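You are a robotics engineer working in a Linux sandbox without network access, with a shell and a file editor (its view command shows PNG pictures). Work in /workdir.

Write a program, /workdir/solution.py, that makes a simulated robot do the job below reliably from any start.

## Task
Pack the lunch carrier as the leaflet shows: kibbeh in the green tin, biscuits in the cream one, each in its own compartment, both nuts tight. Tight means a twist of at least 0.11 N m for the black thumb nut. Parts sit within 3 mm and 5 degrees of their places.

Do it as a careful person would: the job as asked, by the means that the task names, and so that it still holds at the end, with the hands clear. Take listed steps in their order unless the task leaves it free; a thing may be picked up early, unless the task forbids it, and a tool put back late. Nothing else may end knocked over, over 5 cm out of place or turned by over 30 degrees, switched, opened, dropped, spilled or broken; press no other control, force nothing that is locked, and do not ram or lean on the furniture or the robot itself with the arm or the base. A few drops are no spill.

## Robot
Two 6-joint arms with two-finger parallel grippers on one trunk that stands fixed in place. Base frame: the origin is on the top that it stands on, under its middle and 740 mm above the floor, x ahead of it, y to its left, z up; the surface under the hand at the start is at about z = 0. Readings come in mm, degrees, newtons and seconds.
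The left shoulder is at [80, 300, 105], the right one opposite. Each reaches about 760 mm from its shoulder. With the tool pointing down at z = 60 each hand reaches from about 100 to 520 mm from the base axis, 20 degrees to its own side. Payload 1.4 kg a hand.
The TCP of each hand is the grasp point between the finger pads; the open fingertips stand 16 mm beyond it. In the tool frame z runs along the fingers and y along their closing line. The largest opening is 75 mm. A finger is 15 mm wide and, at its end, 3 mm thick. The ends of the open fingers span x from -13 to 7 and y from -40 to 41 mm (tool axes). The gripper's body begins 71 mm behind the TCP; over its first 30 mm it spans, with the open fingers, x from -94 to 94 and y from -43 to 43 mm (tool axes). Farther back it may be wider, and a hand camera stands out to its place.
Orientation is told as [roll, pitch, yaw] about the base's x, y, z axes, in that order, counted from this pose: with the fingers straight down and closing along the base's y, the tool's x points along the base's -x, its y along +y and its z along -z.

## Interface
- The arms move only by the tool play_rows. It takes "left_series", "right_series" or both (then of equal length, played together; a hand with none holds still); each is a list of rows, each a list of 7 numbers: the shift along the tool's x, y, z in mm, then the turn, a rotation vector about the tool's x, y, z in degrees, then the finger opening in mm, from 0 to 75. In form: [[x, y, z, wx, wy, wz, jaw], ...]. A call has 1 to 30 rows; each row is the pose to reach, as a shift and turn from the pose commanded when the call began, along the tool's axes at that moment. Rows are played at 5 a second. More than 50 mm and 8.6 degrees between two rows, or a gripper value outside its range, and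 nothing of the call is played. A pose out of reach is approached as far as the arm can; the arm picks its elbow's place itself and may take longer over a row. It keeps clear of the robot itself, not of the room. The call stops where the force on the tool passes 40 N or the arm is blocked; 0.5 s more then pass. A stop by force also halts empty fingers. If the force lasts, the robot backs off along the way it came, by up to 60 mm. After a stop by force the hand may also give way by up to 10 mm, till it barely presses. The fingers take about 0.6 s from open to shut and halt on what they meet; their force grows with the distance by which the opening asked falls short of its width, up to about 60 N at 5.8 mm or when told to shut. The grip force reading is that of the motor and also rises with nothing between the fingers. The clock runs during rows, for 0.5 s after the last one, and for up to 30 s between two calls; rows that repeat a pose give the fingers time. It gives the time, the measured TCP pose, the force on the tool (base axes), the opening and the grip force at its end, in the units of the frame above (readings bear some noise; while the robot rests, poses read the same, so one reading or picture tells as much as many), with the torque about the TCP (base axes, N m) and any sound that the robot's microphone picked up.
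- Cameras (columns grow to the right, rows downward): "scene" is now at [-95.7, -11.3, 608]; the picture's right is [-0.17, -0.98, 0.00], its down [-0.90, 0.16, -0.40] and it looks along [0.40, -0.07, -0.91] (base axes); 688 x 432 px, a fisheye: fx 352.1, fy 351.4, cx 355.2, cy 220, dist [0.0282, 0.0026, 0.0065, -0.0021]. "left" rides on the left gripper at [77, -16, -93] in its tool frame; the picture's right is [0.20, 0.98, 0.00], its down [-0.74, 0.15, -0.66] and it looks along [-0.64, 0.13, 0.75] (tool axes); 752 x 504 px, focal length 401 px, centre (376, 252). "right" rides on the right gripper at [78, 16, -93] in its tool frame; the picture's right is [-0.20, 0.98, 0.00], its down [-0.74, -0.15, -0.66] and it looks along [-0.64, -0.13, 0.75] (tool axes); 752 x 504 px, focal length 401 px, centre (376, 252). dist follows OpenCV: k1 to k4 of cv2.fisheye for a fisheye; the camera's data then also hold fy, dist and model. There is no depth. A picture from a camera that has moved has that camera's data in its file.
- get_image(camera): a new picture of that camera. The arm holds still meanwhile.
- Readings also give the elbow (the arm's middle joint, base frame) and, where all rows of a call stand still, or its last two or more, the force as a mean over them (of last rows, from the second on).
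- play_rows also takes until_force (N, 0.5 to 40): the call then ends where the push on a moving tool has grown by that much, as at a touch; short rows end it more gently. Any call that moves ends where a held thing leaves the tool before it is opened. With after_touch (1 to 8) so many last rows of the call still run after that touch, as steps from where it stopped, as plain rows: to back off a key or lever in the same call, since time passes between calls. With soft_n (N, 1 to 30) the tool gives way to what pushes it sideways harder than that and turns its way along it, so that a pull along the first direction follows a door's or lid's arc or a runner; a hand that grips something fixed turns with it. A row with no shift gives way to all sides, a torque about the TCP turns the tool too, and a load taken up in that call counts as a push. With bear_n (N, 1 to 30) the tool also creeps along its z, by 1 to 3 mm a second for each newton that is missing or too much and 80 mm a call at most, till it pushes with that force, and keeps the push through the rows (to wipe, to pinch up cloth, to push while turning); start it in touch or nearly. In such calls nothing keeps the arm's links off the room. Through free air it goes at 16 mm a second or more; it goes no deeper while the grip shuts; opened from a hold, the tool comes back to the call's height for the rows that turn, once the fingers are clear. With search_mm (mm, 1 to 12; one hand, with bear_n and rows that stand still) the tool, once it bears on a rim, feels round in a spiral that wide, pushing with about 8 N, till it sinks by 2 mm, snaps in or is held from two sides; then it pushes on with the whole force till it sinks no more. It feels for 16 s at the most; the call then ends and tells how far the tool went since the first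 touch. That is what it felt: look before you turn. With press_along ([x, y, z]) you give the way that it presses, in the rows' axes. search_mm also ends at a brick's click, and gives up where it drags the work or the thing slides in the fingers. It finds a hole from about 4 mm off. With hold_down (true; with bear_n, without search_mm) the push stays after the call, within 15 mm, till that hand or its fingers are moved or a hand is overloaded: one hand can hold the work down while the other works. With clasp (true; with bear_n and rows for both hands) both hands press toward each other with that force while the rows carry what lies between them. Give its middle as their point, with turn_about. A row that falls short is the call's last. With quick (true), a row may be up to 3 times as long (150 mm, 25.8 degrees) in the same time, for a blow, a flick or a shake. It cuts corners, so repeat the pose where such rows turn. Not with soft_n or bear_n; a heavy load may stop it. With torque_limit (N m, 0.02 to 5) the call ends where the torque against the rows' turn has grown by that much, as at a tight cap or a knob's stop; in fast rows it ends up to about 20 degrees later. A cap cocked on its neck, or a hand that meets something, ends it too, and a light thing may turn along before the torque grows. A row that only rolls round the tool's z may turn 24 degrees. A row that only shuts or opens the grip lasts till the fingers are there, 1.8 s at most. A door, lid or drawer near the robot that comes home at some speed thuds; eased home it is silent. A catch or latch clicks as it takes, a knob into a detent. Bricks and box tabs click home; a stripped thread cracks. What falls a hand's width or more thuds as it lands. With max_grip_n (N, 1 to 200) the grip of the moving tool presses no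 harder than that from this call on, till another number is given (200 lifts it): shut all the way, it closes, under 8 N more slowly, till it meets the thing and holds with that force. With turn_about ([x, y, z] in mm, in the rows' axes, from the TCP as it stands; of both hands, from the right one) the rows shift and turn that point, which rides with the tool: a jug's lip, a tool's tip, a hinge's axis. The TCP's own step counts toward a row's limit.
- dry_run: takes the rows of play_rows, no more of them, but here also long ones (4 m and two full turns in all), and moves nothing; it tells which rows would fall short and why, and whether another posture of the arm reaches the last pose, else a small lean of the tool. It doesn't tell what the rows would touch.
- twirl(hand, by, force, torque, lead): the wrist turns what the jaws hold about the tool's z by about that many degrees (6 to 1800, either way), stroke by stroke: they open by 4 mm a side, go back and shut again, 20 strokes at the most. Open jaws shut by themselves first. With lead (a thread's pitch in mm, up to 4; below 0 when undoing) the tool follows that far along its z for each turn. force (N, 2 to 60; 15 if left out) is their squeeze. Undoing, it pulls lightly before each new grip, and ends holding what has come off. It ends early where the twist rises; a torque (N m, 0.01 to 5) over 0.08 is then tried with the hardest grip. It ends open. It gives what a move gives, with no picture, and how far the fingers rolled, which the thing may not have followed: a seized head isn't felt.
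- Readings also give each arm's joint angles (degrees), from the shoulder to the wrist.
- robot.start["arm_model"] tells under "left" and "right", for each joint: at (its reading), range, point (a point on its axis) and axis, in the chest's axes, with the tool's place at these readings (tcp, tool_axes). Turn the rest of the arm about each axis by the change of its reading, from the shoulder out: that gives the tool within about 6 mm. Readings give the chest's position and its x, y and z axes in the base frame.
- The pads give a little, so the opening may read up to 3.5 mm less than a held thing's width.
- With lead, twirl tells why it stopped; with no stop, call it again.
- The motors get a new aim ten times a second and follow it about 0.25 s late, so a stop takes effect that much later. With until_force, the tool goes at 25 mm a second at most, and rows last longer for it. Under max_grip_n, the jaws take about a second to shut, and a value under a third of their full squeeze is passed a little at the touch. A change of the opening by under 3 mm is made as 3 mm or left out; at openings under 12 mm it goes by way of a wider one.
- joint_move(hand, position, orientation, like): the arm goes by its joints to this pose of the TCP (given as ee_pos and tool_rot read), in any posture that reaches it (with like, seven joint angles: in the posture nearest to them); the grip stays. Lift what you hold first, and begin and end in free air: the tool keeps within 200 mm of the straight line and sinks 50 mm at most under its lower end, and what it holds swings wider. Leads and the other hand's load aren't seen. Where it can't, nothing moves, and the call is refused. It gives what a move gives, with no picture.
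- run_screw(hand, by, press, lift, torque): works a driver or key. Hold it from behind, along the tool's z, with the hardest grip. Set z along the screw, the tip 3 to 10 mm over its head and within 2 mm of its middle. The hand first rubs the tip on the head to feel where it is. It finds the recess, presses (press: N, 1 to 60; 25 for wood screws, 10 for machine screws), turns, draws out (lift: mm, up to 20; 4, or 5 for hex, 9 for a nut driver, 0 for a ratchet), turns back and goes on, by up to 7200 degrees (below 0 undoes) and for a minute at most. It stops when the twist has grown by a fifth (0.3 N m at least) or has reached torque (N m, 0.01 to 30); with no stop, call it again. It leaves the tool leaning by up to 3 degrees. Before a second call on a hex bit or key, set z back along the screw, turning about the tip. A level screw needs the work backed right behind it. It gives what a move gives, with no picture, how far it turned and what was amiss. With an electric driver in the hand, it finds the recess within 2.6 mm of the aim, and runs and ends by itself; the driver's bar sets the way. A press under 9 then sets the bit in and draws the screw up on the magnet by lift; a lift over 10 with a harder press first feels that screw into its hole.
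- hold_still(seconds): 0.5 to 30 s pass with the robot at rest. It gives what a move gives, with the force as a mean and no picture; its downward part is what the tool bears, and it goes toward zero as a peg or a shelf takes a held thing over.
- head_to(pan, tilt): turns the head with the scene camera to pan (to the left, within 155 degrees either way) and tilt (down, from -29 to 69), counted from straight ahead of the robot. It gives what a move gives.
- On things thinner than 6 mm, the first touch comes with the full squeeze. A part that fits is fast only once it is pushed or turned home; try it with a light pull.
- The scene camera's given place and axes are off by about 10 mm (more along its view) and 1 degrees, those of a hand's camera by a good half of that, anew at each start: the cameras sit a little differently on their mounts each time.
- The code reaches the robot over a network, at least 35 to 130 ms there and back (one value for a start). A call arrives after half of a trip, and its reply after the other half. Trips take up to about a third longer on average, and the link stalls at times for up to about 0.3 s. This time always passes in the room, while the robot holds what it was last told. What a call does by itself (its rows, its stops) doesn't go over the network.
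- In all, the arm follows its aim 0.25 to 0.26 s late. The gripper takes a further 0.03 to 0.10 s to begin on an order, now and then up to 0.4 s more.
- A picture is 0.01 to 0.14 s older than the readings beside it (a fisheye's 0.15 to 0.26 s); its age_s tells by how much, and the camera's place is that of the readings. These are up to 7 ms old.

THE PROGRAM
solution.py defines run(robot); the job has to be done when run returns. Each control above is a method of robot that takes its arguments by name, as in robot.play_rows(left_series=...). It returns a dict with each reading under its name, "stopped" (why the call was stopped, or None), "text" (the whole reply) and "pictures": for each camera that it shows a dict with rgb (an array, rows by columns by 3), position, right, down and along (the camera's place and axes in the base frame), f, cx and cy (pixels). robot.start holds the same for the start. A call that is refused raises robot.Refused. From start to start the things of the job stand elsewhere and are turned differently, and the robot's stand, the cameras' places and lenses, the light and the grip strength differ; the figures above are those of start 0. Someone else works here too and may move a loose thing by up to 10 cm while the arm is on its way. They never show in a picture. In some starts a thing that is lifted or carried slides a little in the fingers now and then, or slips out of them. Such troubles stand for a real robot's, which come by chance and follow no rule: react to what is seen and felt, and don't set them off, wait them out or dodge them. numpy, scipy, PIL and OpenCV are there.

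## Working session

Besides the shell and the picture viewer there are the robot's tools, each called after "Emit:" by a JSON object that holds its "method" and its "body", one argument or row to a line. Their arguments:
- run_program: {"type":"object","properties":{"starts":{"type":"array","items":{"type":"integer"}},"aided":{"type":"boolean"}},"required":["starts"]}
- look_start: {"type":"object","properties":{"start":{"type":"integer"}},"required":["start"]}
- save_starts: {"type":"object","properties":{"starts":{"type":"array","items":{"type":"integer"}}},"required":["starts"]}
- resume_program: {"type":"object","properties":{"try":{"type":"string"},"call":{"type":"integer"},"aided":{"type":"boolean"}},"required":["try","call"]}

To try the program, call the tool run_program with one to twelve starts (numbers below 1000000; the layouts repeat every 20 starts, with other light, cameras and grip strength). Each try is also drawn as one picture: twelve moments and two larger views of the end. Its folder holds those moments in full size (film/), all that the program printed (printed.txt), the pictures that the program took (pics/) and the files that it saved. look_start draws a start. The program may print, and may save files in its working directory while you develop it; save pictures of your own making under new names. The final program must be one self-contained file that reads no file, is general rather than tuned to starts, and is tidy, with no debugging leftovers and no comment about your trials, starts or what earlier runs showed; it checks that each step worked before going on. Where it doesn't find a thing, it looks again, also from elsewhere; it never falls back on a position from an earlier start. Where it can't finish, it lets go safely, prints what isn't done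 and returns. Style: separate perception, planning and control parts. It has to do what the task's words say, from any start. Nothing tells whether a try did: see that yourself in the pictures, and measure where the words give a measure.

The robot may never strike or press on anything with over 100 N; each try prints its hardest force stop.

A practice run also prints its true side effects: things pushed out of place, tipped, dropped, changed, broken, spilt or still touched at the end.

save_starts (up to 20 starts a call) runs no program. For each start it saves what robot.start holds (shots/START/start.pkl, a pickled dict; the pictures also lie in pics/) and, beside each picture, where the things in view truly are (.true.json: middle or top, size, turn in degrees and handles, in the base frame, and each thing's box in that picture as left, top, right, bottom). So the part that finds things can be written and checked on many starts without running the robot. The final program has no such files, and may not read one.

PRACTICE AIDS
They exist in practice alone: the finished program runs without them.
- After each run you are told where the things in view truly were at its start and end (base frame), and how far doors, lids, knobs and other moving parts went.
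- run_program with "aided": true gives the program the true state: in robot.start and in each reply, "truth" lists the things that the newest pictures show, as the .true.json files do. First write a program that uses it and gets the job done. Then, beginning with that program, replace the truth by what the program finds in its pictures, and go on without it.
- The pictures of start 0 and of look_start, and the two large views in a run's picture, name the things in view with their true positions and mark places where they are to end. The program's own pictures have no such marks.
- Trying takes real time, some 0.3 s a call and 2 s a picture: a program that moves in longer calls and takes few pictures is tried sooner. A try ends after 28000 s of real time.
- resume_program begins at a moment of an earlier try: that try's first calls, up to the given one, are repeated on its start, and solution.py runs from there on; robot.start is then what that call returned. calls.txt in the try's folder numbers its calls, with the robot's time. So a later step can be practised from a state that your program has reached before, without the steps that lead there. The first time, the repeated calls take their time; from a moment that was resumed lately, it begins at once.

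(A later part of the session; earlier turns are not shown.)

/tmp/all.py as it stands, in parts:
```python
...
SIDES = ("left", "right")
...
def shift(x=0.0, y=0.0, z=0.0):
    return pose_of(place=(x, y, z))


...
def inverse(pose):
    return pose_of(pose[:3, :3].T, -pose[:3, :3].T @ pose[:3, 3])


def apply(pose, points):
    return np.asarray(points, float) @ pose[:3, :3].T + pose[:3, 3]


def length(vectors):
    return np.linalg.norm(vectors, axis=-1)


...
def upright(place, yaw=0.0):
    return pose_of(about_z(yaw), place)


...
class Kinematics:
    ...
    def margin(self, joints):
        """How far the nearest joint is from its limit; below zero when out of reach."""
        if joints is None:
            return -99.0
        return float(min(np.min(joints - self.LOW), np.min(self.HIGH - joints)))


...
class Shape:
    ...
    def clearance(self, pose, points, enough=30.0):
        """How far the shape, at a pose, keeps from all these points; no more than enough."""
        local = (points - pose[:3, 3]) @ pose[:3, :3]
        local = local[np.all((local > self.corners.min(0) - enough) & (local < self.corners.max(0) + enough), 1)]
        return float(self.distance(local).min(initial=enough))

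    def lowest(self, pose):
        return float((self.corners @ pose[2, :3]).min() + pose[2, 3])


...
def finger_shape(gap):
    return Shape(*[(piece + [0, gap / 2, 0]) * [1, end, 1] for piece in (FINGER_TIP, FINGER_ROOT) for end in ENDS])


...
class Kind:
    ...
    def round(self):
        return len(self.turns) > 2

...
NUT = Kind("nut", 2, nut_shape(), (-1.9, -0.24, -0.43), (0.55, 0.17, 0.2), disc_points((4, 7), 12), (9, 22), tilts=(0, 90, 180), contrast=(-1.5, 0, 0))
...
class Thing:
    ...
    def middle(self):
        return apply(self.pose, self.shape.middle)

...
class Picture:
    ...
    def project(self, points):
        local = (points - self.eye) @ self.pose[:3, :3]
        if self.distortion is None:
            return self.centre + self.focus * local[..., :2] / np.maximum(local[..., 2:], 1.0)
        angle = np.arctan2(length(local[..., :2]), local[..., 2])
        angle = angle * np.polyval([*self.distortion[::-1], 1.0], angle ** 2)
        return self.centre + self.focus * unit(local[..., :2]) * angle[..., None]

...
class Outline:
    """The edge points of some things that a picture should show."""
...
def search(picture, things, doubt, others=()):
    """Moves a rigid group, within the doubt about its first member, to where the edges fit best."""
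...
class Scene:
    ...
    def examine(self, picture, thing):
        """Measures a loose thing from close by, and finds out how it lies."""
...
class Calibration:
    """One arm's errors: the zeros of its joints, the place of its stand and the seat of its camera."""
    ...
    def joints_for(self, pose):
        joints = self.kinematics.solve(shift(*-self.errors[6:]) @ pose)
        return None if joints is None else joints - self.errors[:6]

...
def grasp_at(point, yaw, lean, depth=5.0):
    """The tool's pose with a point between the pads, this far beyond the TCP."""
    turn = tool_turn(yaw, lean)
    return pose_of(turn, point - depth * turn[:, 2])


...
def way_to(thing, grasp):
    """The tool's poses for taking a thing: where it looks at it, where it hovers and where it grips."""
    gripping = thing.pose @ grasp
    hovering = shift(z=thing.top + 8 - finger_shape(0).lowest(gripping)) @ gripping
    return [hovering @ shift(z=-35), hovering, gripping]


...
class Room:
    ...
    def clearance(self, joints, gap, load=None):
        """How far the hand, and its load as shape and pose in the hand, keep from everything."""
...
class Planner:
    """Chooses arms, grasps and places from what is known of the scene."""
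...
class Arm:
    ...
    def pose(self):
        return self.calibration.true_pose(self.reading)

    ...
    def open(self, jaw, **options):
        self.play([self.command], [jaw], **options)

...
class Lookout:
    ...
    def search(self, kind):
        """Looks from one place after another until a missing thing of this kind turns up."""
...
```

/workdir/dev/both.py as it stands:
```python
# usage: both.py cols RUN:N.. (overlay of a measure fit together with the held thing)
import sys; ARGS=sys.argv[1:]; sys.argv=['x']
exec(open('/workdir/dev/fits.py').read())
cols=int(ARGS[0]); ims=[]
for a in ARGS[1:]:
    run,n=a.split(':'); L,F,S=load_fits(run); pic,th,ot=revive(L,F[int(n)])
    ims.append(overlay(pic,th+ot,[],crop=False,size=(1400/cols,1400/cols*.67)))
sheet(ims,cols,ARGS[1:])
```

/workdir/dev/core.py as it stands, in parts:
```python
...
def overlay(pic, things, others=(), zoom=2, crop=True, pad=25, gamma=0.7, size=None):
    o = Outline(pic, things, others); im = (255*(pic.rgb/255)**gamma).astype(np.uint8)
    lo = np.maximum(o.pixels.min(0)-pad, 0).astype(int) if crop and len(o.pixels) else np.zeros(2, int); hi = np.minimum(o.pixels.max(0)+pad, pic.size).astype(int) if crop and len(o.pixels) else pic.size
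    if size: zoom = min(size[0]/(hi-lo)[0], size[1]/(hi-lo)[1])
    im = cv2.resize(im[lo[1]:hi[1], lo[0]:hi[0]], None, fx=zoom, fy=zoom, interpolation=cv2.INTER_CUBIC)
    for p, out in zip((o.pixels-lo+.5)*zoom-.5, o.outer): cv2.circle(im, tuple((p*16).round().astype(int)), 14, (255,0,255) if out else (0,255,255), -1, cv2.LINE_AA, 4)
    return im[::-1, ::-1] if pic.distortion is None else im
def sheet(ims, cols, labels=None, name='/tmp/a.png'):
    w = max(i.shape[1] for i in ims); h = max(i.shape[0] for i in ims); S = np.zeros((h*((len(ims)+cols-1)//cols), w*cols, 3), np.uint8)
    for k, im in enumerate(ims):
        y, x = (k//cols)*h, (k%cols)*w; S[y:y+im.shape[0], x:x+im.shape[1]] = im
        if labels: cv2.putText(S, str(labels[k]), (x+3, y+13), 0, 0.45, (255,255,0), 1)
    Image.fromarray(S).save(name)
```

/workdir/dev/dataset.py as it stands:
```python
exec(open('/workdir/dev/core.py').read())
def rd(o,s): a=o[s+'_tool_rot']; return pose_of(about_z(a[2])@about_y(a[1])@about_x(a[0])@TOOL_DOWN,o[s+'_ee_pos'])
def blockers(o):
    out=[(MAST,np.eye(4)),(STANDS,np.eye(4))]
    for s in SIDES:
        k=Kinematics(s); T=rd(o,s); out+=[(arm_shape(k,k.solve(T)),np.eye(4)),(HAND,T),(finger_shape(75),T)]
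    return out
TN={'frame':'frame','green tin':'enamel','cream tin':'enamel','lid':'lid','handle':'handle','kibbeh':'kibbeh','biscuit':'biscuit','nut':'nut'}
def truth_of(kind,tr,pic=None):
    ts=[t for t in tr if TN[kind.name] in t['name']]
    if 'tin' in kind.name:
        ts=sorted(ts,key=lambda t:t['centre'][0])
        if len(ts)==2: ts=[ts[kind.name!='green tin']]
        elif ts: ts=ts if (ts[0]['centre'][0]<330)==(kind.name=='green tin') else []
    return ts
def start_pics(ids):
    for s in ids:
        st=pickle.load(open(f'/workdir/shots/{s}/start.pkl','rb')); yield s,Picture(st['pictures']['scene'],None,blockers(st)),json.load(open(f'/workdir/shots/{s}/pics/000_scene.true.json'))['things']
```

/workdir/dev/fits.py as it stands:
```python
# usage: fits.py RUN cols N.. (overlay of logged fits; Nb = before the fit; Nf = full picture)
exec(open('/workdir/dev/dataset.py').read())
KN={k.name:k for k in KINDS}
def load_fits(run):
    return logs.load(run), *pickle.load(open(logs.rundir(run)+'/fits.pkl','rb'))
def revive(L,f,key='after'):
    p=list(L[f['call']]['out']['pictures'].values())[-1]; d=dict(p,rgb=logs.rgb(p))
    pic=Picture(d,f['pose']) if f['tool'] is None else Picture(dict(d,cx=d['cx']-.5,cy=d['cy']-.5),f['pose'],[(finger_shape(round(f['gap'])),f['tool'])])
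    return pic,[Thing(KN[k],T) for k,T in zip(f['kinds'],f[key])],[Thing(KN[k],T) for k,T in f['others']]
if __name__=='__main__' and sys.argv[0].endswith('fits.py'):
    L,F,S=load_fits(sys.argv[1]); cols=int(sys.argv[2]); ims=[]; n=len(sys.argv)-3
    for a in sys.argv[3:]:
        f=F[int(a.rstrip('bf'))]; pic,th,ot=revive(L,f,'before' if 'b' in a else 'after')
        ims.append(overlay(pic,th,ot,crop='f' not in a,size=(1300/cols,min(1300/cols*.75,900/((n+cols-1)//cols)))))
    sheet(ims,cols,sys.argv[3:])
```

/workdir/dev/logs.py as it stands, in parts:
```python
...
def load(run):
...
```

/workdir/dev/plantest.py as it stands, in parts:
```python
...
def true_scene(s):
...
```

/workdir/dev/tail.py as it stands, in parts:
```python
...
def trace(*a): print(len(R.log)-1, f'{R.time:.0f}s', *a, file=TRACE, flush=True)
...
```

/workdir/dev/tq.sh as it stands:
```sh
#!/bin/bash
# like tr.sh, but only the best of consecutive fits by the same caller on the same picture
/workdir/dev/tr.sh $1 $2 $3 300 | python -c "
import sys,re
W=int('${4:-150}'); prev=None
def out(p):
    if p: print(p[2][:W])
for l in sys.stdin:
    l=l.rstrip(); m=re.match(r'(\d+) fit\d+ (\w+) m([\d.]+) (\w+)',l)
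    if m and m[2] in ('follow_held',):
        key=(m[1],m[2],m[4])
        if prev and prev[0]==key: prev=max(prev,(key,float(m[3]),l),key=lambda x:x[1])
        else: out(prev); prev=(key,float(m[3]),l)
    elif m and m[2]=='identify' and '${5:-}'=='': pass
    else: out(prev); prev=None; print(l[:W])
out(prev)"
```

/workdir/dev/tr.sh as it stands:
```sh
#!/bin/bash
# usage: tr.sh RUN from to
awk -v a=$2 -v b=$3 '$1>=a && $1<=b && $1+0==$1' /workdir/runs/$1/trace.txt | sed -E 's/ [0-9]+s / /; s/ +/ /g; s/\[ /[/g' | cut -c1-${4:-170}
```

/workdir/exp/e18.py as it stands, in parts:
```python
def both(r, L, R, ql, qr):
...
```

View /tmp/a.png

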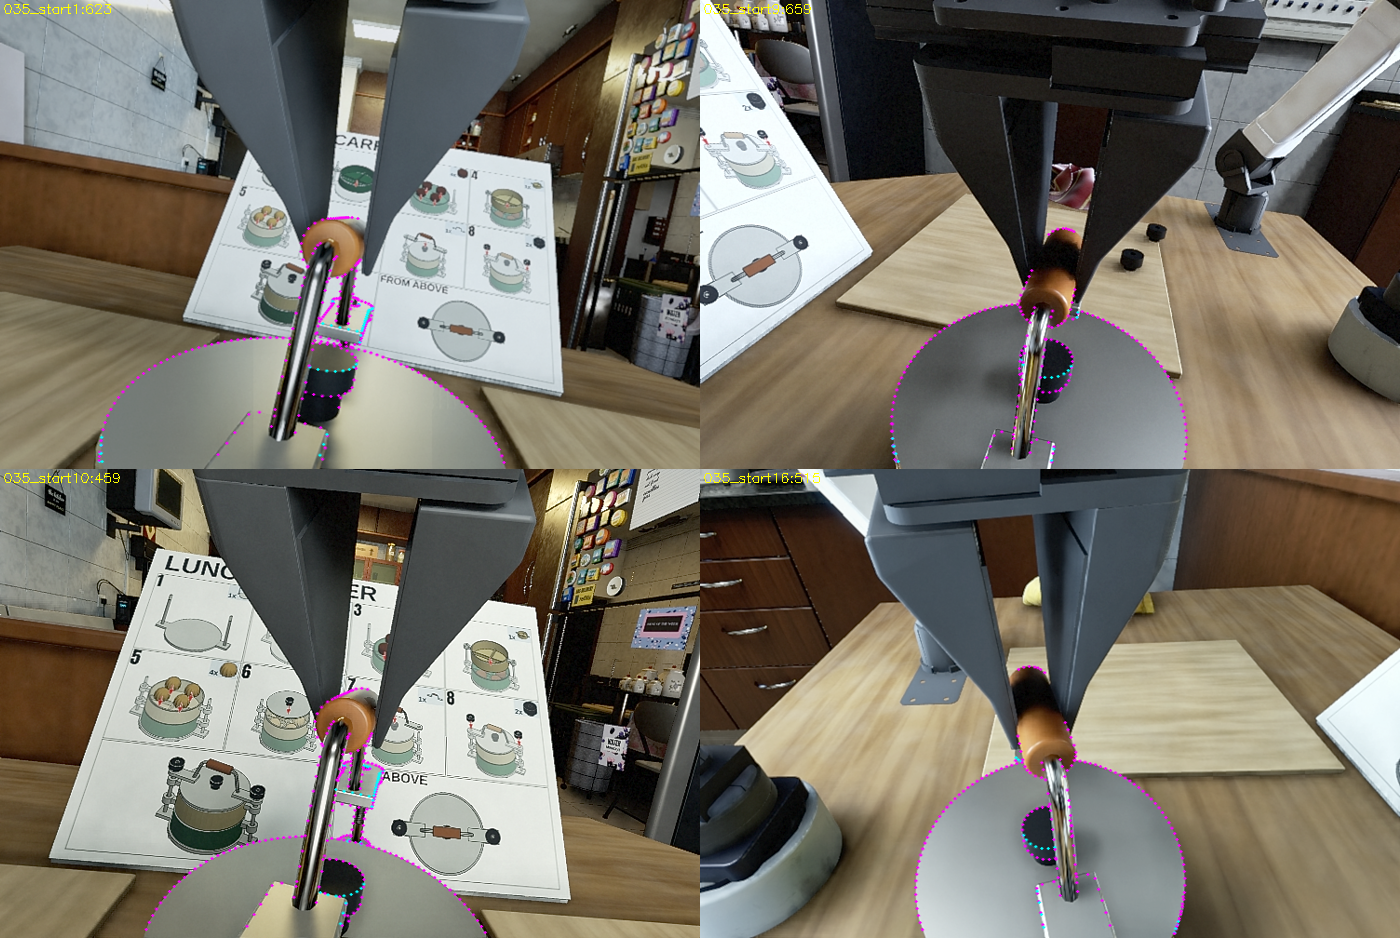

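```bash
cd /workdir; python - <<'E'
import pickle,glob
for d in sorted(glob.glob('runs/03[35]*')):
    L=pickle.load(open(d+'/log.pkl','rb')); last={}
    for l in L:
        t=l.get('out',{}).get('truth')
        if t:
            t=t['things'] if isinstance(t,dict) else t
            for x in t: last[x['name']]=x
    f=[x for n,x in last.items() if 'frame' in n][0]
    import numpy as np
    s=''
    for n,x in sorted(last.items()):
        if any(k in n for k in ('enamel','lid','handle','kibbeh')) and np.hypot(*(np.array(x['centre'])-f['centre'])[:2])<50:
            s+=f" {n.split()[-1][:3] if 'kibbeh' not in n else 'k'}{x['centre'][2]:.0f}/{x['tilt']}"
    print(d[5:],s)
print(last.keys()); print(f)
E
```

```text
033_start0  tin68/0 k25/0
033_start13  tin68/0 k25/0
033_start14  tin68/0 k25/0
033_start2  lid96/0 han119/0 tin68/0 k25/0
033_start5  lid96/0 han119/0 tin68/0 k25/0
033_start8  lid97/1 han120/1 tin68/0 k25/0
035_start1  lid96/0 han122/0 tin68/0 k25/0
035_start10  lid96/0 han120/1 tin68/0 k25/0
035_start11  lid98/1 han121/1 tin68/0 k25/0
035_start12  lid96/0 han119/0 tin68/0 k25/0
035_start15  k25/0
035_start16  lid96/0 han120/1 tin68/0 k25/0
035_start17  k25/0
035_start18  lid96/0 han119/0 tin68/0 k25/0
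035_start19  lid96/0 han119/0 tin68/0
035_start3  lid97/0 tin68/0 k25/0
035_start4  tin68/0 k25/0
035_start9  lid96/0 han120/1 tin68/0 k25/0
dict_keys(['lunch carrier frame', 'enamel tin', 'kibbeh ball', 'maamoul biscuit', 'carrier lid', 'carrying handle', 'black thumb nut', 'napkin', 'tin board', 'pastry board', 'lunch carrier leaflet'])
{'name': 'lunch carrier frame', 'centre': [290.0, 190.0, 56.0], 'size': [176.0, 126.0, 112.0], 'yaw': -90.0, 'tilt': 0, 'foot_top_z': [0.0, 112.0]}
```

```bash
cd /workdir; python - <<'E'
import pickle
for s in (1,11,12,16,18,19):
    F,S=pickle.load(open(f'runs/035_start{s}/fits.pkl','rb'))
    print(s,[(i,f['call']) for i,f in enumerate(F) if f['who']=='measure' and f['others'] and f['others'][0][0]=='nut'][:4])
L=pickle.load(open('runs/035_start12/log.pkl','rb'))
print([x for x in L[0]['out']['truth'] if 'nut' in x['name'] or 'handle' in x['name'] or 'lid' in x['name']])
E
cat dev/core.py | head -60
```

```text
1 [(631, 847), (633, 852), (635, 857), (637, 867)]
11 [(518, 767), (520, 771)]
12 [(534, 897), (536, 903), (538, 912), (540, 918)]
16 [(564, 980), (566, 985), (568, 995), (570, 999)]
18 [(566, 767), (568, 771), (570, 780), (572, 784)]
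19 [(795, 961), (797, 966), (799, 976), (801, 981)]
[{'name': 'carrier lid', 'centre': [425.0, -243.0, 22.0], 'size': [120.0, 120.0, 28.0], 'yaw': -90.0, 'tilt': 0, 'foot_top_z': [8.0, 36.0]}, {'name': 'carrying handle', 'centre': [315.0, -233.0, 35.0], 'size': [178.0, 22.0, 54.0], 'yaw': -90.0, 'tilt': 0, 'foot_top_z': [8.0, 62.0]}, {'name': 'black thumb nut', 'centre': [228.0, -221.0, 18.0], 'size': [26.0, 26.0, 19.0], 'yaw': 128.0, 'tilt': 0, 'foot_top_z': [8.0, 27.0]}, {'name': 'black thumb nut', 'centre': [55.0, -100.0, 10.0], 'size': [26.0, 26.0, 19.0], 'yaw': -15.0, 'tilt': 0, 'foot_top_z': [0.0, 19.0]}]
import glob, sys, os
sys.path.insert(0,'/workdir/dev')
exec(compile(''.join(open(f).read() for f in sorted(glob.glob('/workdir/src/*.py'))),'/tmp/all.py','exec'))
open('/tmp/all.py','w').write(''.join(open(f).read() for f in sorted(glob.glob('/workdir/src/*.py'))))
import pickle, json, time, logs
from PIL import Image
np.set_printoptions(suppress=True, precision=2, linewidth=200)
def overlay(pic, things, others=(), zoom=2, crop=True, pad=25, gamma=0.7, size=None):
    o = Outline(pic, things, others); im = (255*(pic.rgb/255)**gamma).astype(np.uint8)
    lo = np.maximum(o.pixels.min(0)-pad, 0).astype(int) if crop and len(o.pixels) else np.zeros(2, int); hi = np.minimum(o.pixels.max(0)+pad, pic.size).astype(int) if crop and len(o.pixels) else pic.size
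    if size: zoom = min(size[0]/(hi-lo)[0], size[1]/(hi-lo)[1])
    im = cv2.resize(im[lo[1]:hi[1], lo[0]:hi[0]], None, fx=zoom, fy=zoom, interpolation=cv2.INTER_CUBIC)
    for p, out in zip((o.pixels-lo+.5)*zoom-.5, o.outer): cv2.circle(im, tuple((p*16).round().astype(int)), 14, (255,0,255) if out else (0,255,255), -1, cv2.LINE_AA, 4)
    return im[::-1, ::-1] if pic.distortion is None else im
def sheet(ims, cols, labels=None, name='/tmp/a.png'):
    w = max(i.shape[1] for i in ims); h = max(i.shape[0] for i in ims); S = np.zeros((h*((len(ims)+cols-1)//cols), w*cols, 3), np.uint8)
    for k, im in enumerate(ims):
        y, x = (k//cols)*h, (k%cols)*w; S[y:y+im.shape[0], x:x+im.shape[1]] = im
        if labels: cv2.putText(S, str(labels[k]), (x+3, y+13), 0, 0.45, (255,255,0), 1)
    Image.fromarray(S).save(name)
```

```bash
cd /workdir; cat > /tmp/n.py <<'E'
import sys; sys.argv=['x']
exec(open('/workdir/dev/fits.py').read())
ims=[]
for run,n in (('035_start1',635),('035_start11',520),('035_start12',536),('035_start16',566),('035_start18',568),('035_start19',797)):
    L,F,S=load_fits(run); pic,th,ot=revive(L,F[n])
    o=Outline(pic,th+ot); c=pic.project(apply(ot[0].pose,[0,0,-5])); lo=np.maximum(c-[85,95],0).astype(int); hi=lo+[170,190]
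    im=(255*(pic.rgb/255)**.55).astype(np.uint8)[lo[1]:hi[1],lo[0]:hi[0]]; z=2.6
    im=cv2.resize(im,None,fx=z,fy=z,interpolation=cv2.INTER_CUBIC)
    for p,out in zip((o.pixels-lo+.5)*z-.5,o.outer): cv2.circle(im,tuple((p*16).round().astype(int)),14,(255,0,255) if out else (0,255,255),-1,cv2.LINE_AA,4)
    ims.append(im[::-1,::-1])
sheet(ims,3)
E
python /tmp/n.py
```

```text
(no output)
```

View /tmp/a.png

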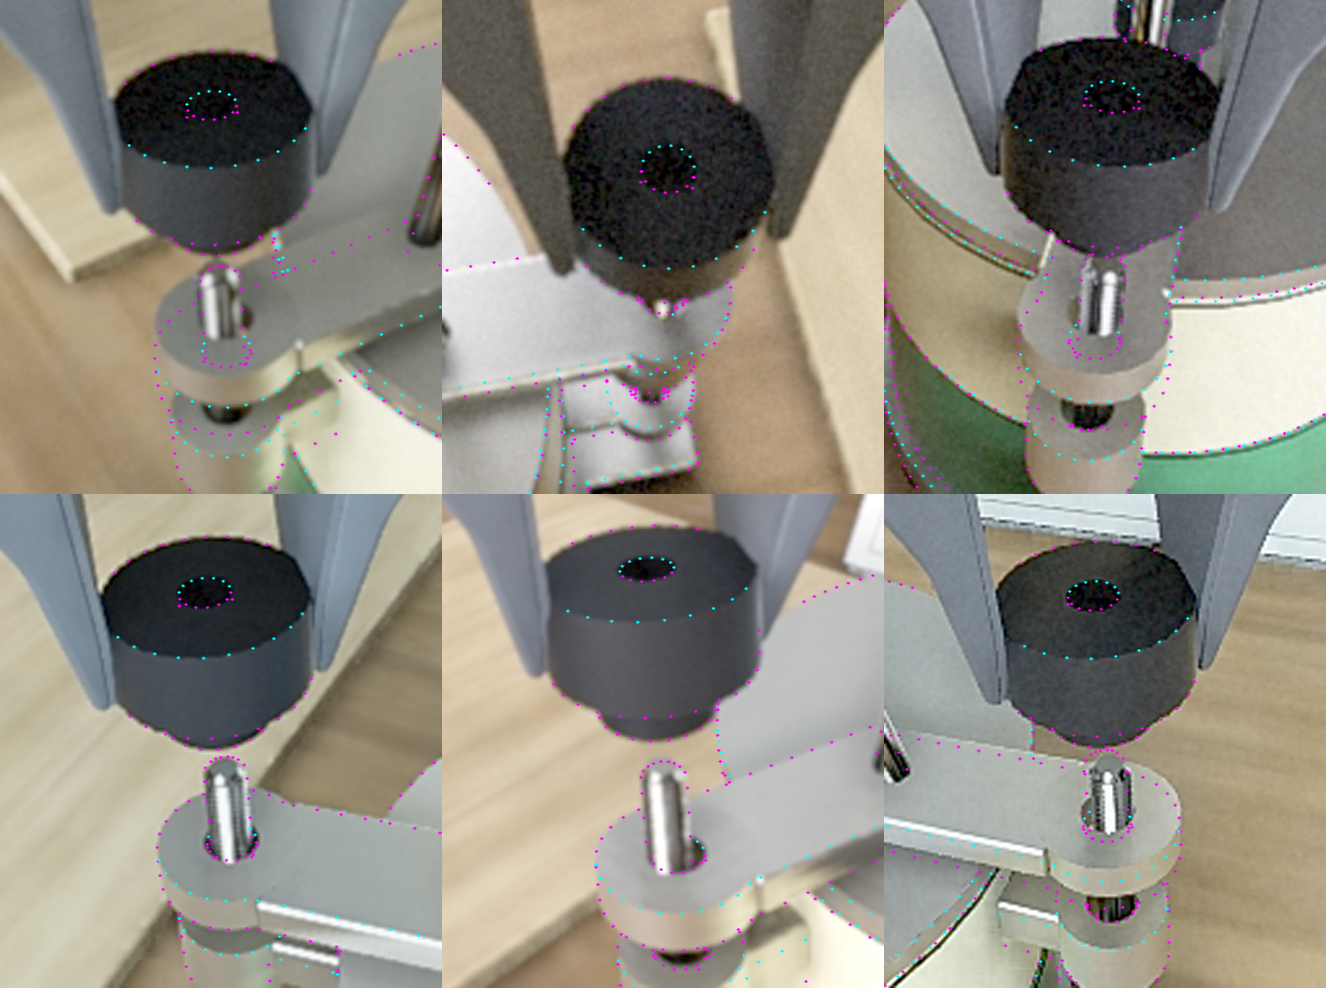

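```bash
cd /workdir; python - <<'E'
import re,glob
for f in sorted(glob.glob('runs/03[35]*/trace.txt')):
    tot={}; n=0; cur=None; out=[]
    for l in open(f):
        m=re.search(r'approach (left|right) lean(\d+) x(\d+)',l)
        if m: n=(int(m[3])-1)*8
        m=re.search(r'measure h(\S+) .*black\[(\S+), (\S+), (\S+)\]y(\S+)',l)
        if m:
            p=(float(m[2]),float(m[3])); key=next((k for k in tot if abs(k[0]-p[0])+abs(k[1]-p[1])<70),None)
            if key is None: key=p; tot[key]=dict(y=float(m[5]),true=0,cmd=0,z0=m[4],done=False)
            t=tot[key]; d=(t['y']-float(m[5])+60)%360-60; t['true']+=d; t['y']=float(m[5]); cur=t; t['z']=m[4]
        m=re.search(r'stroke (True|False)( \S+)?',l)
        if m and cur:
            if m[1]=='False' and (m[2] or '').strip()!='0.17': cur['cmd']+=n
            if m[1]=='True' and not cur['done']: cur['done']=True; out.append(f"snug after true {cur['true']:.0f} cmd {cur['cmd']} z {cur['z0']}->{cur['z']}")
    if tot: print(f[5:-10],out,[(round(t['true']),t['cmd'],t['z']) for t in tot.values()])
E
```

```text
035_start12 ['snug after true 2161 cmd 2280 z 113.0->107.0', 'snug after true 2068 cmd 2080 z 113.0->108.0'] [(2160, 2080, '107.0'), (2204, 2280, '107.0')]
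035_start18 ['snug after true 2159 cmd 2160 z 113.0->107.0', 'snug after true 2006 cmd 2000 z 113.0->108.0'] [(2159, 2000, '107.0'), (2223, 2160, '107.0')]
035_start19 ['snug after true 2022 cmd 2040 z 113.0->108.0', 'snug after true 2124 cmd 2400 z 113.0->108.0'] [(2211, 2400, '107.0'), (2178, 2040, '107.0')]
```

```bash
cd /workdir; for a in "9 925 1010" "10 700 780" "16 828 890"; do set -- $a; echo start $1; dev/tq.sh 035_start$1 $2 $3 110 | grep -v "measure" | grep -B1 -A1 "descend left [2-9]\|descend left 1[0-9]\|TROUBLE" | head -22; done
```

```text
start 9
942 fit658 follow_held m0.79 handle err[2.9 3.1 2.2] y0.7 t1.4/1
948 descend left 3.4 err[-1. -0.3 3.4 -0.2 -0.4 -0.1]
951 fit661 follow_held m0.76 handle err[3.4 3.8 1.5] y0.7 t1.7/0
--
977 descend left 0.4 err[0.1 0.4 0.4 -0.2 0. 0. ]
984 descend left 8.1 err[-0.5 0.1 8.1 -0.2 -0.4 -0.1]
987 fit702 follow_held m0.74 handle err[2.9 4.9 4.7] y0.9 t2.0/1
--
998 fit709 follow_held m0.76 handle err[3.2 4.6 1.4] y1.1 t0.6/1
1004 descend left 8.7 err[0.4 -0.3 8.7 -0.2 -0.4 0.1]
1007 fit711 follow_held m0.76 handle err[3.3 2. 1. ] y0.2 t0.2/0
start 10
706 fit443 follow_held m0.76 handle err[2.7 2.5 0.4] y0.6 t0.5/1
713 descend left 7.2 err[1.8 -0.2 7.2 -0.1 -0.5 0.2]
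716 fit451 follow_held m0.76 handle err[2.7 1.9 1.6] y-0.2 t1.5/1
--
722 fit461 follow_held m0.75 handle err[2. 2. 1.6] y0.4 t0.6/0
729 descend left 7.4 err[1.7 -0.1 7.4 -0.2 -0.4 0.1]
732 fit469 follow_held m0.75 handle err[2.9 1.4 1. ] y0.4 t0.8/1
--
736 fit478 follow_held m0.76 handle err[1.8 1. 1. ] y0.3 t0.8/1
742 descend left 7.1 err[0.8 0.1 7.1 -0.3 -0.4 -0.1]
745 fit482 follow_held m0.76 handle err[1.9 1.5 1.1] y-0.3 t1.4/1
--
749 fit489 follow_held m0.77 handle err[1.8 -0.1 1.5] y0.3 t0.8/1
758 descend left 3.9 err[1.3 -0.5 3.9 -0.4 -0.5 0.2]
761 fit494 follow_held m0.76 handle err[2.6 1.7 1.4] y-0.2 t4.5/5
--
765 fit500 follow_held m0.75 handle err[2.4 2. 0.9] y0.3 t1.2/1
772 descend left 7.4 err[0.6 -0.7 7.4 -0.1 -0.4 -0.2]
775 fit509 follow_held m0.75 handle err[1.4 0.7 0.7] y-0.5 t1.6/2
start 16
836 fit512 follow_held m0.85 handle err[2.6 -0.7 0.6] y-0.6 t0.8/2
843 descend left 7.6 err[-0.8 0.8 7.6 0.4 -0.1 0.1]
846 fit514 follow_held m0.83 handle err[2.3 -1. 1.4] y-0.7 t2.4/1
```

```bash
cd /workdir; for s in 1 11 12 16 18 19; do a=$(grep -m1 "advance nut" runs/035_start$s/trace.txt | cut -d' ' -f1); echo -n "start $s: "; dev/tr.sh 035_start$s $a 3000 200 | awk '/approach fasten/{exit} /seat \[/{s=1} /accept|TROUBLE/{if(s)printf "%s| ", $3; s=0} s&&/descend/{printf "%s ", $4}'; echo; done; dev/tq.sh 035_start11 765 790 140
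```

```text
start 1: -1.0 1.1 5.5 -0.9 6.1 -0.4 5.7 -0.4 6.2 -0.3 5.7 -0.4 6.1 seat| 1.0 5.6 -0.5 5.8 0.5 5.8 0.1 4.5 -0.7 6.1 -0.3 6.1 seat| -0.6 4.9 1.2 4.6 0.3 4.3 -0.4 5.6 0.9 4.4 -1.1 4.4 seat| -0.2 6.5 0.6 6.5 -0.9 6.2 0.6 6.2 -1.0 5.5 0.2 6.5 seat| 0.5 4.6 -0.1 5.8 -1.1 5.4 0.5 4.7 0.8 4.7 0.4 5.1 seat| 0.2 0.2 4.4 -0.4 4.4 1.0 4.6 -0.0 4.2 0.1 4.5 0.0 4.6 seat| 0.7 1.5 seat| 
start 11: 0.3 2.5 seat| 
start 12: -0.2 6.2 1.2 6.1 0.4 0.3 True| 1.8 -0.3 True| 
start 16: 0.7 5.6 0.2 5.4 -0.0 5.4 0.8 4.5 -0.6 5.7 -0.1 4.7 seat| -0.3 6.1 -1.0 0.8 True| 
start 18: 1.2 6.4 -0.1 6.3 1.2 6.3 -1.0 5.9 -0.3 5.9 1.9 5.6 seat| 0.7 5.9 -0.6 6.3 -0.7 5.6 0.4 6.1 -0.9 6.1 -1.7 5.6 seat| -0.5 5.8 -0.9 5.5 0.7 5.5 -1.2 4.9 -1.2 5.1 -0.3 5.5 seat| -0.8 5.7 -1.5 5.9 -0.8 14.4 -1.2 5.9 3.4 -0.9 True| -1.9 5.6 -0.8 5.8 1.0 1.1 True| 
start 19: 0.8 5.9 -0.6 -0.3 True| -0.2 0.8 True| 
767 fit517 follow_held m0.83 nut err[0.2 -1.1 -1.9] t0.6/1
767 fit518 measure m0.75 frame err[1.1 -0.9 1.7] y-0.0 t0.5/0 handle err[0.8 -1.9 -0.2] y0.1 t1.0/1
769 descend left 0.3 err[-0. -0.3 0.3 -0.2 0.3 -0. ]
771 fit519 follow_held m0.86 nut err[0.1 -0.9 -2.8] t0.7/1
771 fit520 measure m0.76 frame err[1.4 -1.3 1.7] y-0.0 t0.6/0 handle err[1.2 -2.3 0.2] y-0.0 t1.2/1
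778 descend left 2.5 err[0.7 -0.2 2.5 0.3 -0.6 0. ]
779 !! {'heard': 'thud'}
782 fit521 measure m0.73 frame err[1.4 -1.4 1.7] y-0.0 t0.6/0 nut err[-202.5 55.2 104.3] t1.0/180
782 TROUBLE seat Trouble('the nut does not sit as it should')
782 recover Trouble('the nut does not sit as it should')
786 search_carrier nut
789 fit523 measure m0.69 frame err[-1.5 -1.8 0.6] y-0.8 t0.8/0 handle err[-1.8 -1.5 -1.1] y-1.0 t0.9/1
789 ERROR search_carrier TypeError("can't multiply sequence by non-int of type 'numpy.bool'")
789 e "solution.py", line 2389, in g
789 END real 3251s cpu 474s
```

```bash
cd /workdir
cp -r src /tmp/src_ctx7; cat dev/plantest.py | head -60; grep -n "neither" runs/035_start16/trace.txt runs/035_start19/trace.txt | cut -c1-100; dev/tq.sh 035_start16 1080 1125 260 | tail -12
```

```text
exec(open('/workdir/dev/dataset.py').read())
H={'frame':56,'green tin':20,'cream tin':20,'lid':14,'handle':27,'nut':9.5,'kibbeh':13,'biscuit':13}
EXTRA={3:[(155,-346,9.5)],7:[],11:[(150,-400,9.5)],19:[(186,-408,9.5)]}
def true_scene(s):
    _,pic,tr=next(start_pics([s])); sc=Scene()
    for k in KINDS:
        for t in truth_of(k,tr):
            R=about_z(t['yaw'])@about_y(t['tilt'] if k.small else 0)
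            if k is KIBBEH and t['tilt']>100: R=R@about_y(180)
            sc.add(Thing(k,pose_of(R,np.array(t['centre'])-R@[0,0,H[k.name]])))
    for p in EXTRA.get(s%20,[]):
        if sc.lacking(NUT)>0: sc.add(Thing(NUT,upright(np.array(p)-[0,0,9.5])))
    pic.blockers=pic.blockers[:2]; o=Overhead(pic); sc.map_clutter(o)
    sc.clutter=sc.clutter[(sc.clutter[:,0]>440)&(sc.clutter[:,2]!=55)]
    o.wooden|=(np.abs(o.PLACES[...,1])<450)&(o.PLACES[...,0]<450)
    return sc
def desc(T,side):
    k=Kinematics(side); q=k.solve(T); return f'lean{np.degrees(np.arcsin(-T[2,0]))*1:.0f} m{k.margin(q):.0f}'
FAIL=[]
for s in map(int,sys.argv[1:]):
    sc=true_scene(s); cal={x:Calibration(x) for x in SIDES}; P=Planner(sc,cal); out=[]; t0=time.time(); J={x:PARKED for x in SIDES}
    def go(side,T,gap,load=None,without=None):
        q0=J[side]; q=cal[side].joints_for(T); r=P.room(side,without).route(J[side],q,gap,load); J[side]=q
        if r is None: out.append('NOROUTE'); FAIL.append((s,side,q0,q,gap,load,P.room(side,without)))
    for seat in sc.carrier.seats:
        kind=seat.kind
        for n in range(5):
            if not sc.loose_ones(kind): out.append('MISSING'); break
            pk=P.next_pick(sc.loose_ones(kind),J)
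            if pk is None: out.append(f'{kind.name[:3]}:NONE'); sc.loose.remove(sc.loose_ones(kind)[0]); break
            other=SIDES[pk.side=='left']; J[other]=PARKED; h=HANDLING[kind]
            way=way_to(pk.thing,pk.grasp); go(pk.side,way[0],h.opening); J[pk.side]=cal[pk.side].joints_for(way[1]); hold=inverse(pk.grasp)
            c,ch=P.seating(pk.side,kind,hold)
            if ch:
                w=way_into(sc.carrier.frame,*ch,hold); go(pk.side,w[0],h.release,(kind.shape,hold),pk.thing)
                out.append(f'{kind.name[:3]}:{pk.side[0].upper()}{180-tilt_of(way[2]):.0f}({pk.cost:.1f})'); sc.loose.remove(pk.thing); ch[0].thing=pk.thing; sc.carrier.arrange(); J[pk.side]=cal[pk.side].joints_for(w[0]); break
            pose=P.stopover(pk.side,pk.thing,hold)[1]; go(pk.side,shift(z=45)@pose@pk.grasp,h.release,(kind.shape,hold),pk.thing)
            tl=tilt_of(pose); m=apply(pose,kind.shape.middle); out.append(f'{kind.name[:3]}:{pk.side[0].upper()}->({m[0]:.0f},{m[1]:.0f},t{tl:.0f})')
            pk.thing.pose=resting(kind,m,0 if tl<45 else 90,yaw_of(pose) if tl<45 else bearing(pose[:3,2]),kind.shape.lowest(pose)-1).pose
    for seat in sc.carrier.seats[-2:]:
        if seat.thing:
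            th=P.threading(seat.thing); out.append('NOTHREAD' if th is None else f'thr:{th.side[0].upper()}{180-tilt_of(th.grasp):.0f}x{len(th.yaws)}({th.cost:.1f})')
    print(s,f'{time.time()-t0:.0f}s',' '.join(out),flush=True)
runs/035_start16/trace.txt:478:1100 1440s TROUBLE choose Trouble('neither arm can get hold of the nu
runs/035_start16/trace.txt:479:1100 1440s recover Trouble('neither arm can get hold of the nut')
runs/035_start16/trace.txt:482:1103 1447s TROUBLE choose Trouble('neither arm can get hold of the nu
runs/035_start16/trace.txt:483:1103 1447s recover Trouble('neither arm can get hold of the nut')
runs/035_start16/trace.txt:486:1104 1447s TROUBLE choose Trouble('neither arm can get hold of the nu
runs/035_start16/trace.txt:487:1104 1447s recover Trouble('neither arm can get hold of the nut')
runs/035_start16/trace.txt:490:1105 1447s TROUBLE choose Trouble('neither arm can get hold of the nu
runs/035_start16/trace.txt:491:1105 1447s recover Trouble('neither arm can get hold of the nut')
runs/035_start16/trace.txt:494:1106 1447s TROUBLE choose Trouble('neither arm can get hold of the nu
runs/035_start16/trace.txt:495:1106 1447s recover Trouble('neither arm can get hold of the nut')
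runs/035_start16/trace.txt:498:1107 1447s TROUBLE choose Trouble('neither arm can get hold of the nu
runs/035_start16/trace.txt:499:1107 1447s recover Trouble('neither arm can get hold of the nut')
runs/035_start16/trace.txt:502:1108 1447s TROUBLE choose Trouble('neither arm can get hold of the nu
runs/035_start16/trace.txt:503:1108 1447s recover Trouble('neither arm can get hold of the nut')
runs/035_start16/trace.txt:506:1109 1447s TROUBLE choose Trouble('neither arm can get hold of the nu
runs/035_start16/trace.txt:507:1109 1447s recover Trouble('neither arm can get hold of the nut')
runs/035_start19/trace.txt:535:1001 1575s TROUBLE choose Trouble('neither arm can get hold of the nu
runs/035_start19/trace.txt:536:1001 1575s recover Trouble('neither arm can get hold of the nut')
runs/035_start19/trace.txt:541:1008 1587s TROUBLE choose Trouble('neither arm can get hold of the nu
runs/035_start19/trace.txt:542:1008 1587s recover Trouble('neither arm can get hold of the nut')
1107 recover Trouble('neither arm can get hold of the nut')
1108 take_stock nut err[-2. 0.7 2.5] t0.5/0; frame err[0.2 1.2 0. ] y-0.0 t0.0/0; green tin err[-0.8 0.2 0. ] y-0.0 t0.0/0; kibbeh [240.3 -64.4 25. ] t0; kibbeh [192.8 -74.2 25. ] t0; kibbeh [226.7 -19.1 25. ] t0; kibbeh [182.1 -25.8 25. ] t0; cream tin err[-0
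1108 advance nut
1108 TROUBLE choose Trouble('neither arm can get hold of the nut')
1108 recover Trouble('neither arm can get hold of the nut')
1109 take_stock nut err[-2. 0.7 2.8] t0.0/0; frame err[0.2 1.2 0. ] y0.0 t0.0/0; green tin err[-0.8 0.2 0. ] y0.0 t0.0/0; kibbeh [240.3 -64.4 25. ] t0; kibbeh [192.8 -74.2 25. ] t0; kibbeh [226.7 -19.1 25. ] t0; kibbeh [182.1 -25.8 25. ] t0; cream tin err[-0.8
1109 advance nut
1109 TROUBLE choose Trouble('neither arm can get hold of the nut')
1109 recover Trouble('neither arm can get hold of the nut')
1110 take_stock nut err[-1.9 0.8 2.6] t0.4/0; frame err[0.2 1.3 0. ] y-0.0 t0.0/0; green tin err[-0.8 0.3 0. ] y-0.0 t0.0/0; kibbeh [240.3 -64.3 25. ] t0; kibbeh [192.8 -74.1 25. ] t0; kibbeh [226.7 -19. 25. ] t0; kibbeh [182.1 -25.7 25. ] t0; cream tin err[-0
1110 give_up
1110 END real 3731s cpu 453s
```

```bash
cd /workdir; cat > /tmp/r.py <<'E'
import sys; A=sys.argv[1:]; sys.argv=['x']
exec(open('/workdir/dev/plantest.py').read())
for s in map(int,A):
    sc=true_scene(s); cal={x:Calibration(x) for x in SIDES}; P=Planner(sc,cal)
    sc.loose=[t for t in sc.loose if t.kind is NUT]
    for nut in sc.loose:
        if length(nut.middle[:2]-[60,-300])>200: continue
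        print(s,nut.middle, 'r',length(nut.middle[:2]-[60,-300]).round())
        for side in SIDES:
            room=P.room(side,nut); row=[]
            for lean in range(-55,61,5):
                g=grasp_at(np.zeros(3),0,lean); g=shift(z=6-finger_shape(0).lowest(g))@g; best=[]
                for yaw in range(0,360,5):
                    way=way_to(nut,inverse(nut.pose)@upright(nut.pose[:3,3],yaw)@g)
                    m=min(room.kinematics.margin(room.calibration.joints_for(p)) for p in way)
                    if m<2: continue
                    c=min(room.clearance(room.calibration.joints_for(p),42) for p in way)
                    best.append((c,m,yaw))
                if best and max(best)[0]>-5: c,m,y=max(best); row.append(f'{lean}:c{c:.0f}m{m:.0f}y{y}n{sum(b[0]>7 for b in best)}')
            print('  ',side,' '.join(row))
E
python /tmp/r.py 3 7 11 16 19
```

```text
3 [ 190.   -293.     18.15] r 130.0
   left -45:c14m2y45n1 35:c5m5y275n0 40:c10m8y250n4 45:c12m11y240n7 50:c1m48y270n0
   right -55:c4m3y90n0 -50:c6m5y85n0 -45:c14m8y90n13 -40:c24m3y310n20 -35:c30m4y320n29 -30:c30m6y320n36 -25:c30m7y335n35 -20:c26m9y345n34 -15:c22m12y300n26 -10:c19m14y65n22 -5:c18m15y305n9 0:c14m16y60n7 5:c12m17y310n4 10:c9m17y55n2 15:c6m17y315n0 20:c3m17y50n0 25:c1m4y95n0 30:c-1m4y280n0
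3 [ 155.   -346.      9.65] r 106.0
   left 
   right -55:c-4m3y50n0 -50:c-2m3y275n0 -45:c5m2y300n0 -40:c16m3y325n15 -35:c19m5y320n11 -30:c16m7y315n8 -25:c14m9y315n6 -20:c10m11y310n4 -15:c5m12y315n0 -10:c-2m13y275n0
7 [ 156.   -355.     10.15] r 111.0
   left 
   right -50:c-2m4y35n0 -45:c6m4y20n0 -40:c14m3y350n10 -35:c10m5y350n9 -30:c10m6y330n11 -25:c15m9y310n9 -20:c13m11y310n7 -15:c6m12y310n0 -10:c3m14y30n0 -5:c-2m15y275n0 0:c-3m15y25n0
11 [ -22.   -430.     10.15] r 154.0
   left 
   right -55:c-4m3y110n0 -50:c-2m5y315n0 -45:c6m6y310n0 -40:c16m2y280n8 -35:c27m3y210n16 -30:c30m7y200n25 -25:c30m9y200n26 -20:c30m10y225n25 -15:c30m4y180n27 -10:c30m7y180n29 -5:c30m10y180n27 0:c30m15y185n18 5:c30m18y185n16 10:c29m22y185n17 15:c24m22y185n11 20:c21m23y190n10 25:c15m23y190n11 30:c12m2y325n4 35:c4m19y195n0 40:c-0m16y200n0 45:c-5m14y200n0
11 [ 150.   -400.      9.65] r 135.0
   left 
   right -55:c-4m4y35n0 -50:c-2m13y65n0 -45:c5m5y15n0 -40:c16m9y25n17 -35:c27m3y320n29 -30:c27m10y15n28 -25:c27m12y15n27 -20:c28m13y15n26 -15:c26m15y15n21 -10:c22m16y10n8 -5:c21m17y10n6 0:c17m18y10n5 5:c15m19y5n4 10:c12m19y5n2 15:c7m19y5n1 20:c4m20y0n0 25:c3m9y225n0 30:c3m6y230n0 35:c0m2y235n0 40:c-5m2y245n0
16 [ 199.   -319.     18.15] r 140.0
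   left 45:c9m23y280n1 50:c1m36y285n0
   right -55:c4m4y260n0 -50:c6m2y280n0 -45:c14m3y55n14 -40:c24m5y55n22 -35:c30m9y275n29 -30:c30m9y65n41 -25:c30m11y280n43 -20:c30m12y60n42 -15:c30m13y55n42 -10:c28m14y290n36 -5:c26m16y50n24 0:c23m17y295n23 5:c20m18y45n22 10:c18m18y300n22 15:c14m18y300n18 20:c12m19y40n15 25:c11m5y260n8 30:c11m2y265n3 35:c6m3y70n0 40:c0m3y60n0
16 [ 114.   -230.     10.15] r 88.0
   left -55:c-4m12y25n0 -50:c-2m13y25n0 -45:c4m12y25n0 -40:c4m11y25n0 -35:c3m8y25n0 -30:c2m5y25n0 -25:c-2m11y30n0
   right -50:c-2m2y5n0 -45:c6m3y20n0 -40:c12m5y10n3 -35:c12m7y10n3 -30:c10m8y10n3 -25:c7m9y15n0 -20:c3m10y20n0 -15:c-1m11y25n0
19 [ 209.   -285.     18.15] r 150.0
   left -55:c4m2y45n0 -50:c6m4y45n0 35:c25m6y270n7 40:c24m16y255n12 45:c12m39y270n13 50:c1m31y245n0
   right -55:c4m2y90n0 -50:c6m5y90n0 -45:c14m10y100n12 -40:c24m4y305n17 -35:c30m10y90n32 -30:c30m11y90n44 -25:c30m12y85n45 -20:c30m13y290n45 -15:c30m14y80n45 -10:c30m15y295n45 -5:c30m16y310n34 0:c30m18y310n29 5:c29m19y310n29 10:c26m19y60n29 15:c24m20y315n28 20:c21m11y275n25 25:c21m9y95n22 30:c19m5y280n19 35:c17m2y285n9 40:c11m3y295n2 45:c2m4y305n0
19 [ 186.   -408.      9.65] r 166.0
   left 
   right -55:c-4m6y230n0 -50:c-2m11y225n0 -45:c5m9y40n0 -40:c16m9y245n18 -35:c27m10y30n26 -30:c30m13y35n40 -25:c30m14y35n44 -20:c30m16y40n44 -15:c30m19y65n44 -10:c30m19y60n45 -5:c30m19y255n46 0:c30m21y270n45 5:c30m23y270n35 10:c30m24y270n34 15:c30m24y10n30 20:c30m22y20n27 25:c28m20y25n23 30:c22m19y25n9 35:c18m16y25n6 40:c14m13y25n4 45:c4m5y25n0
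```

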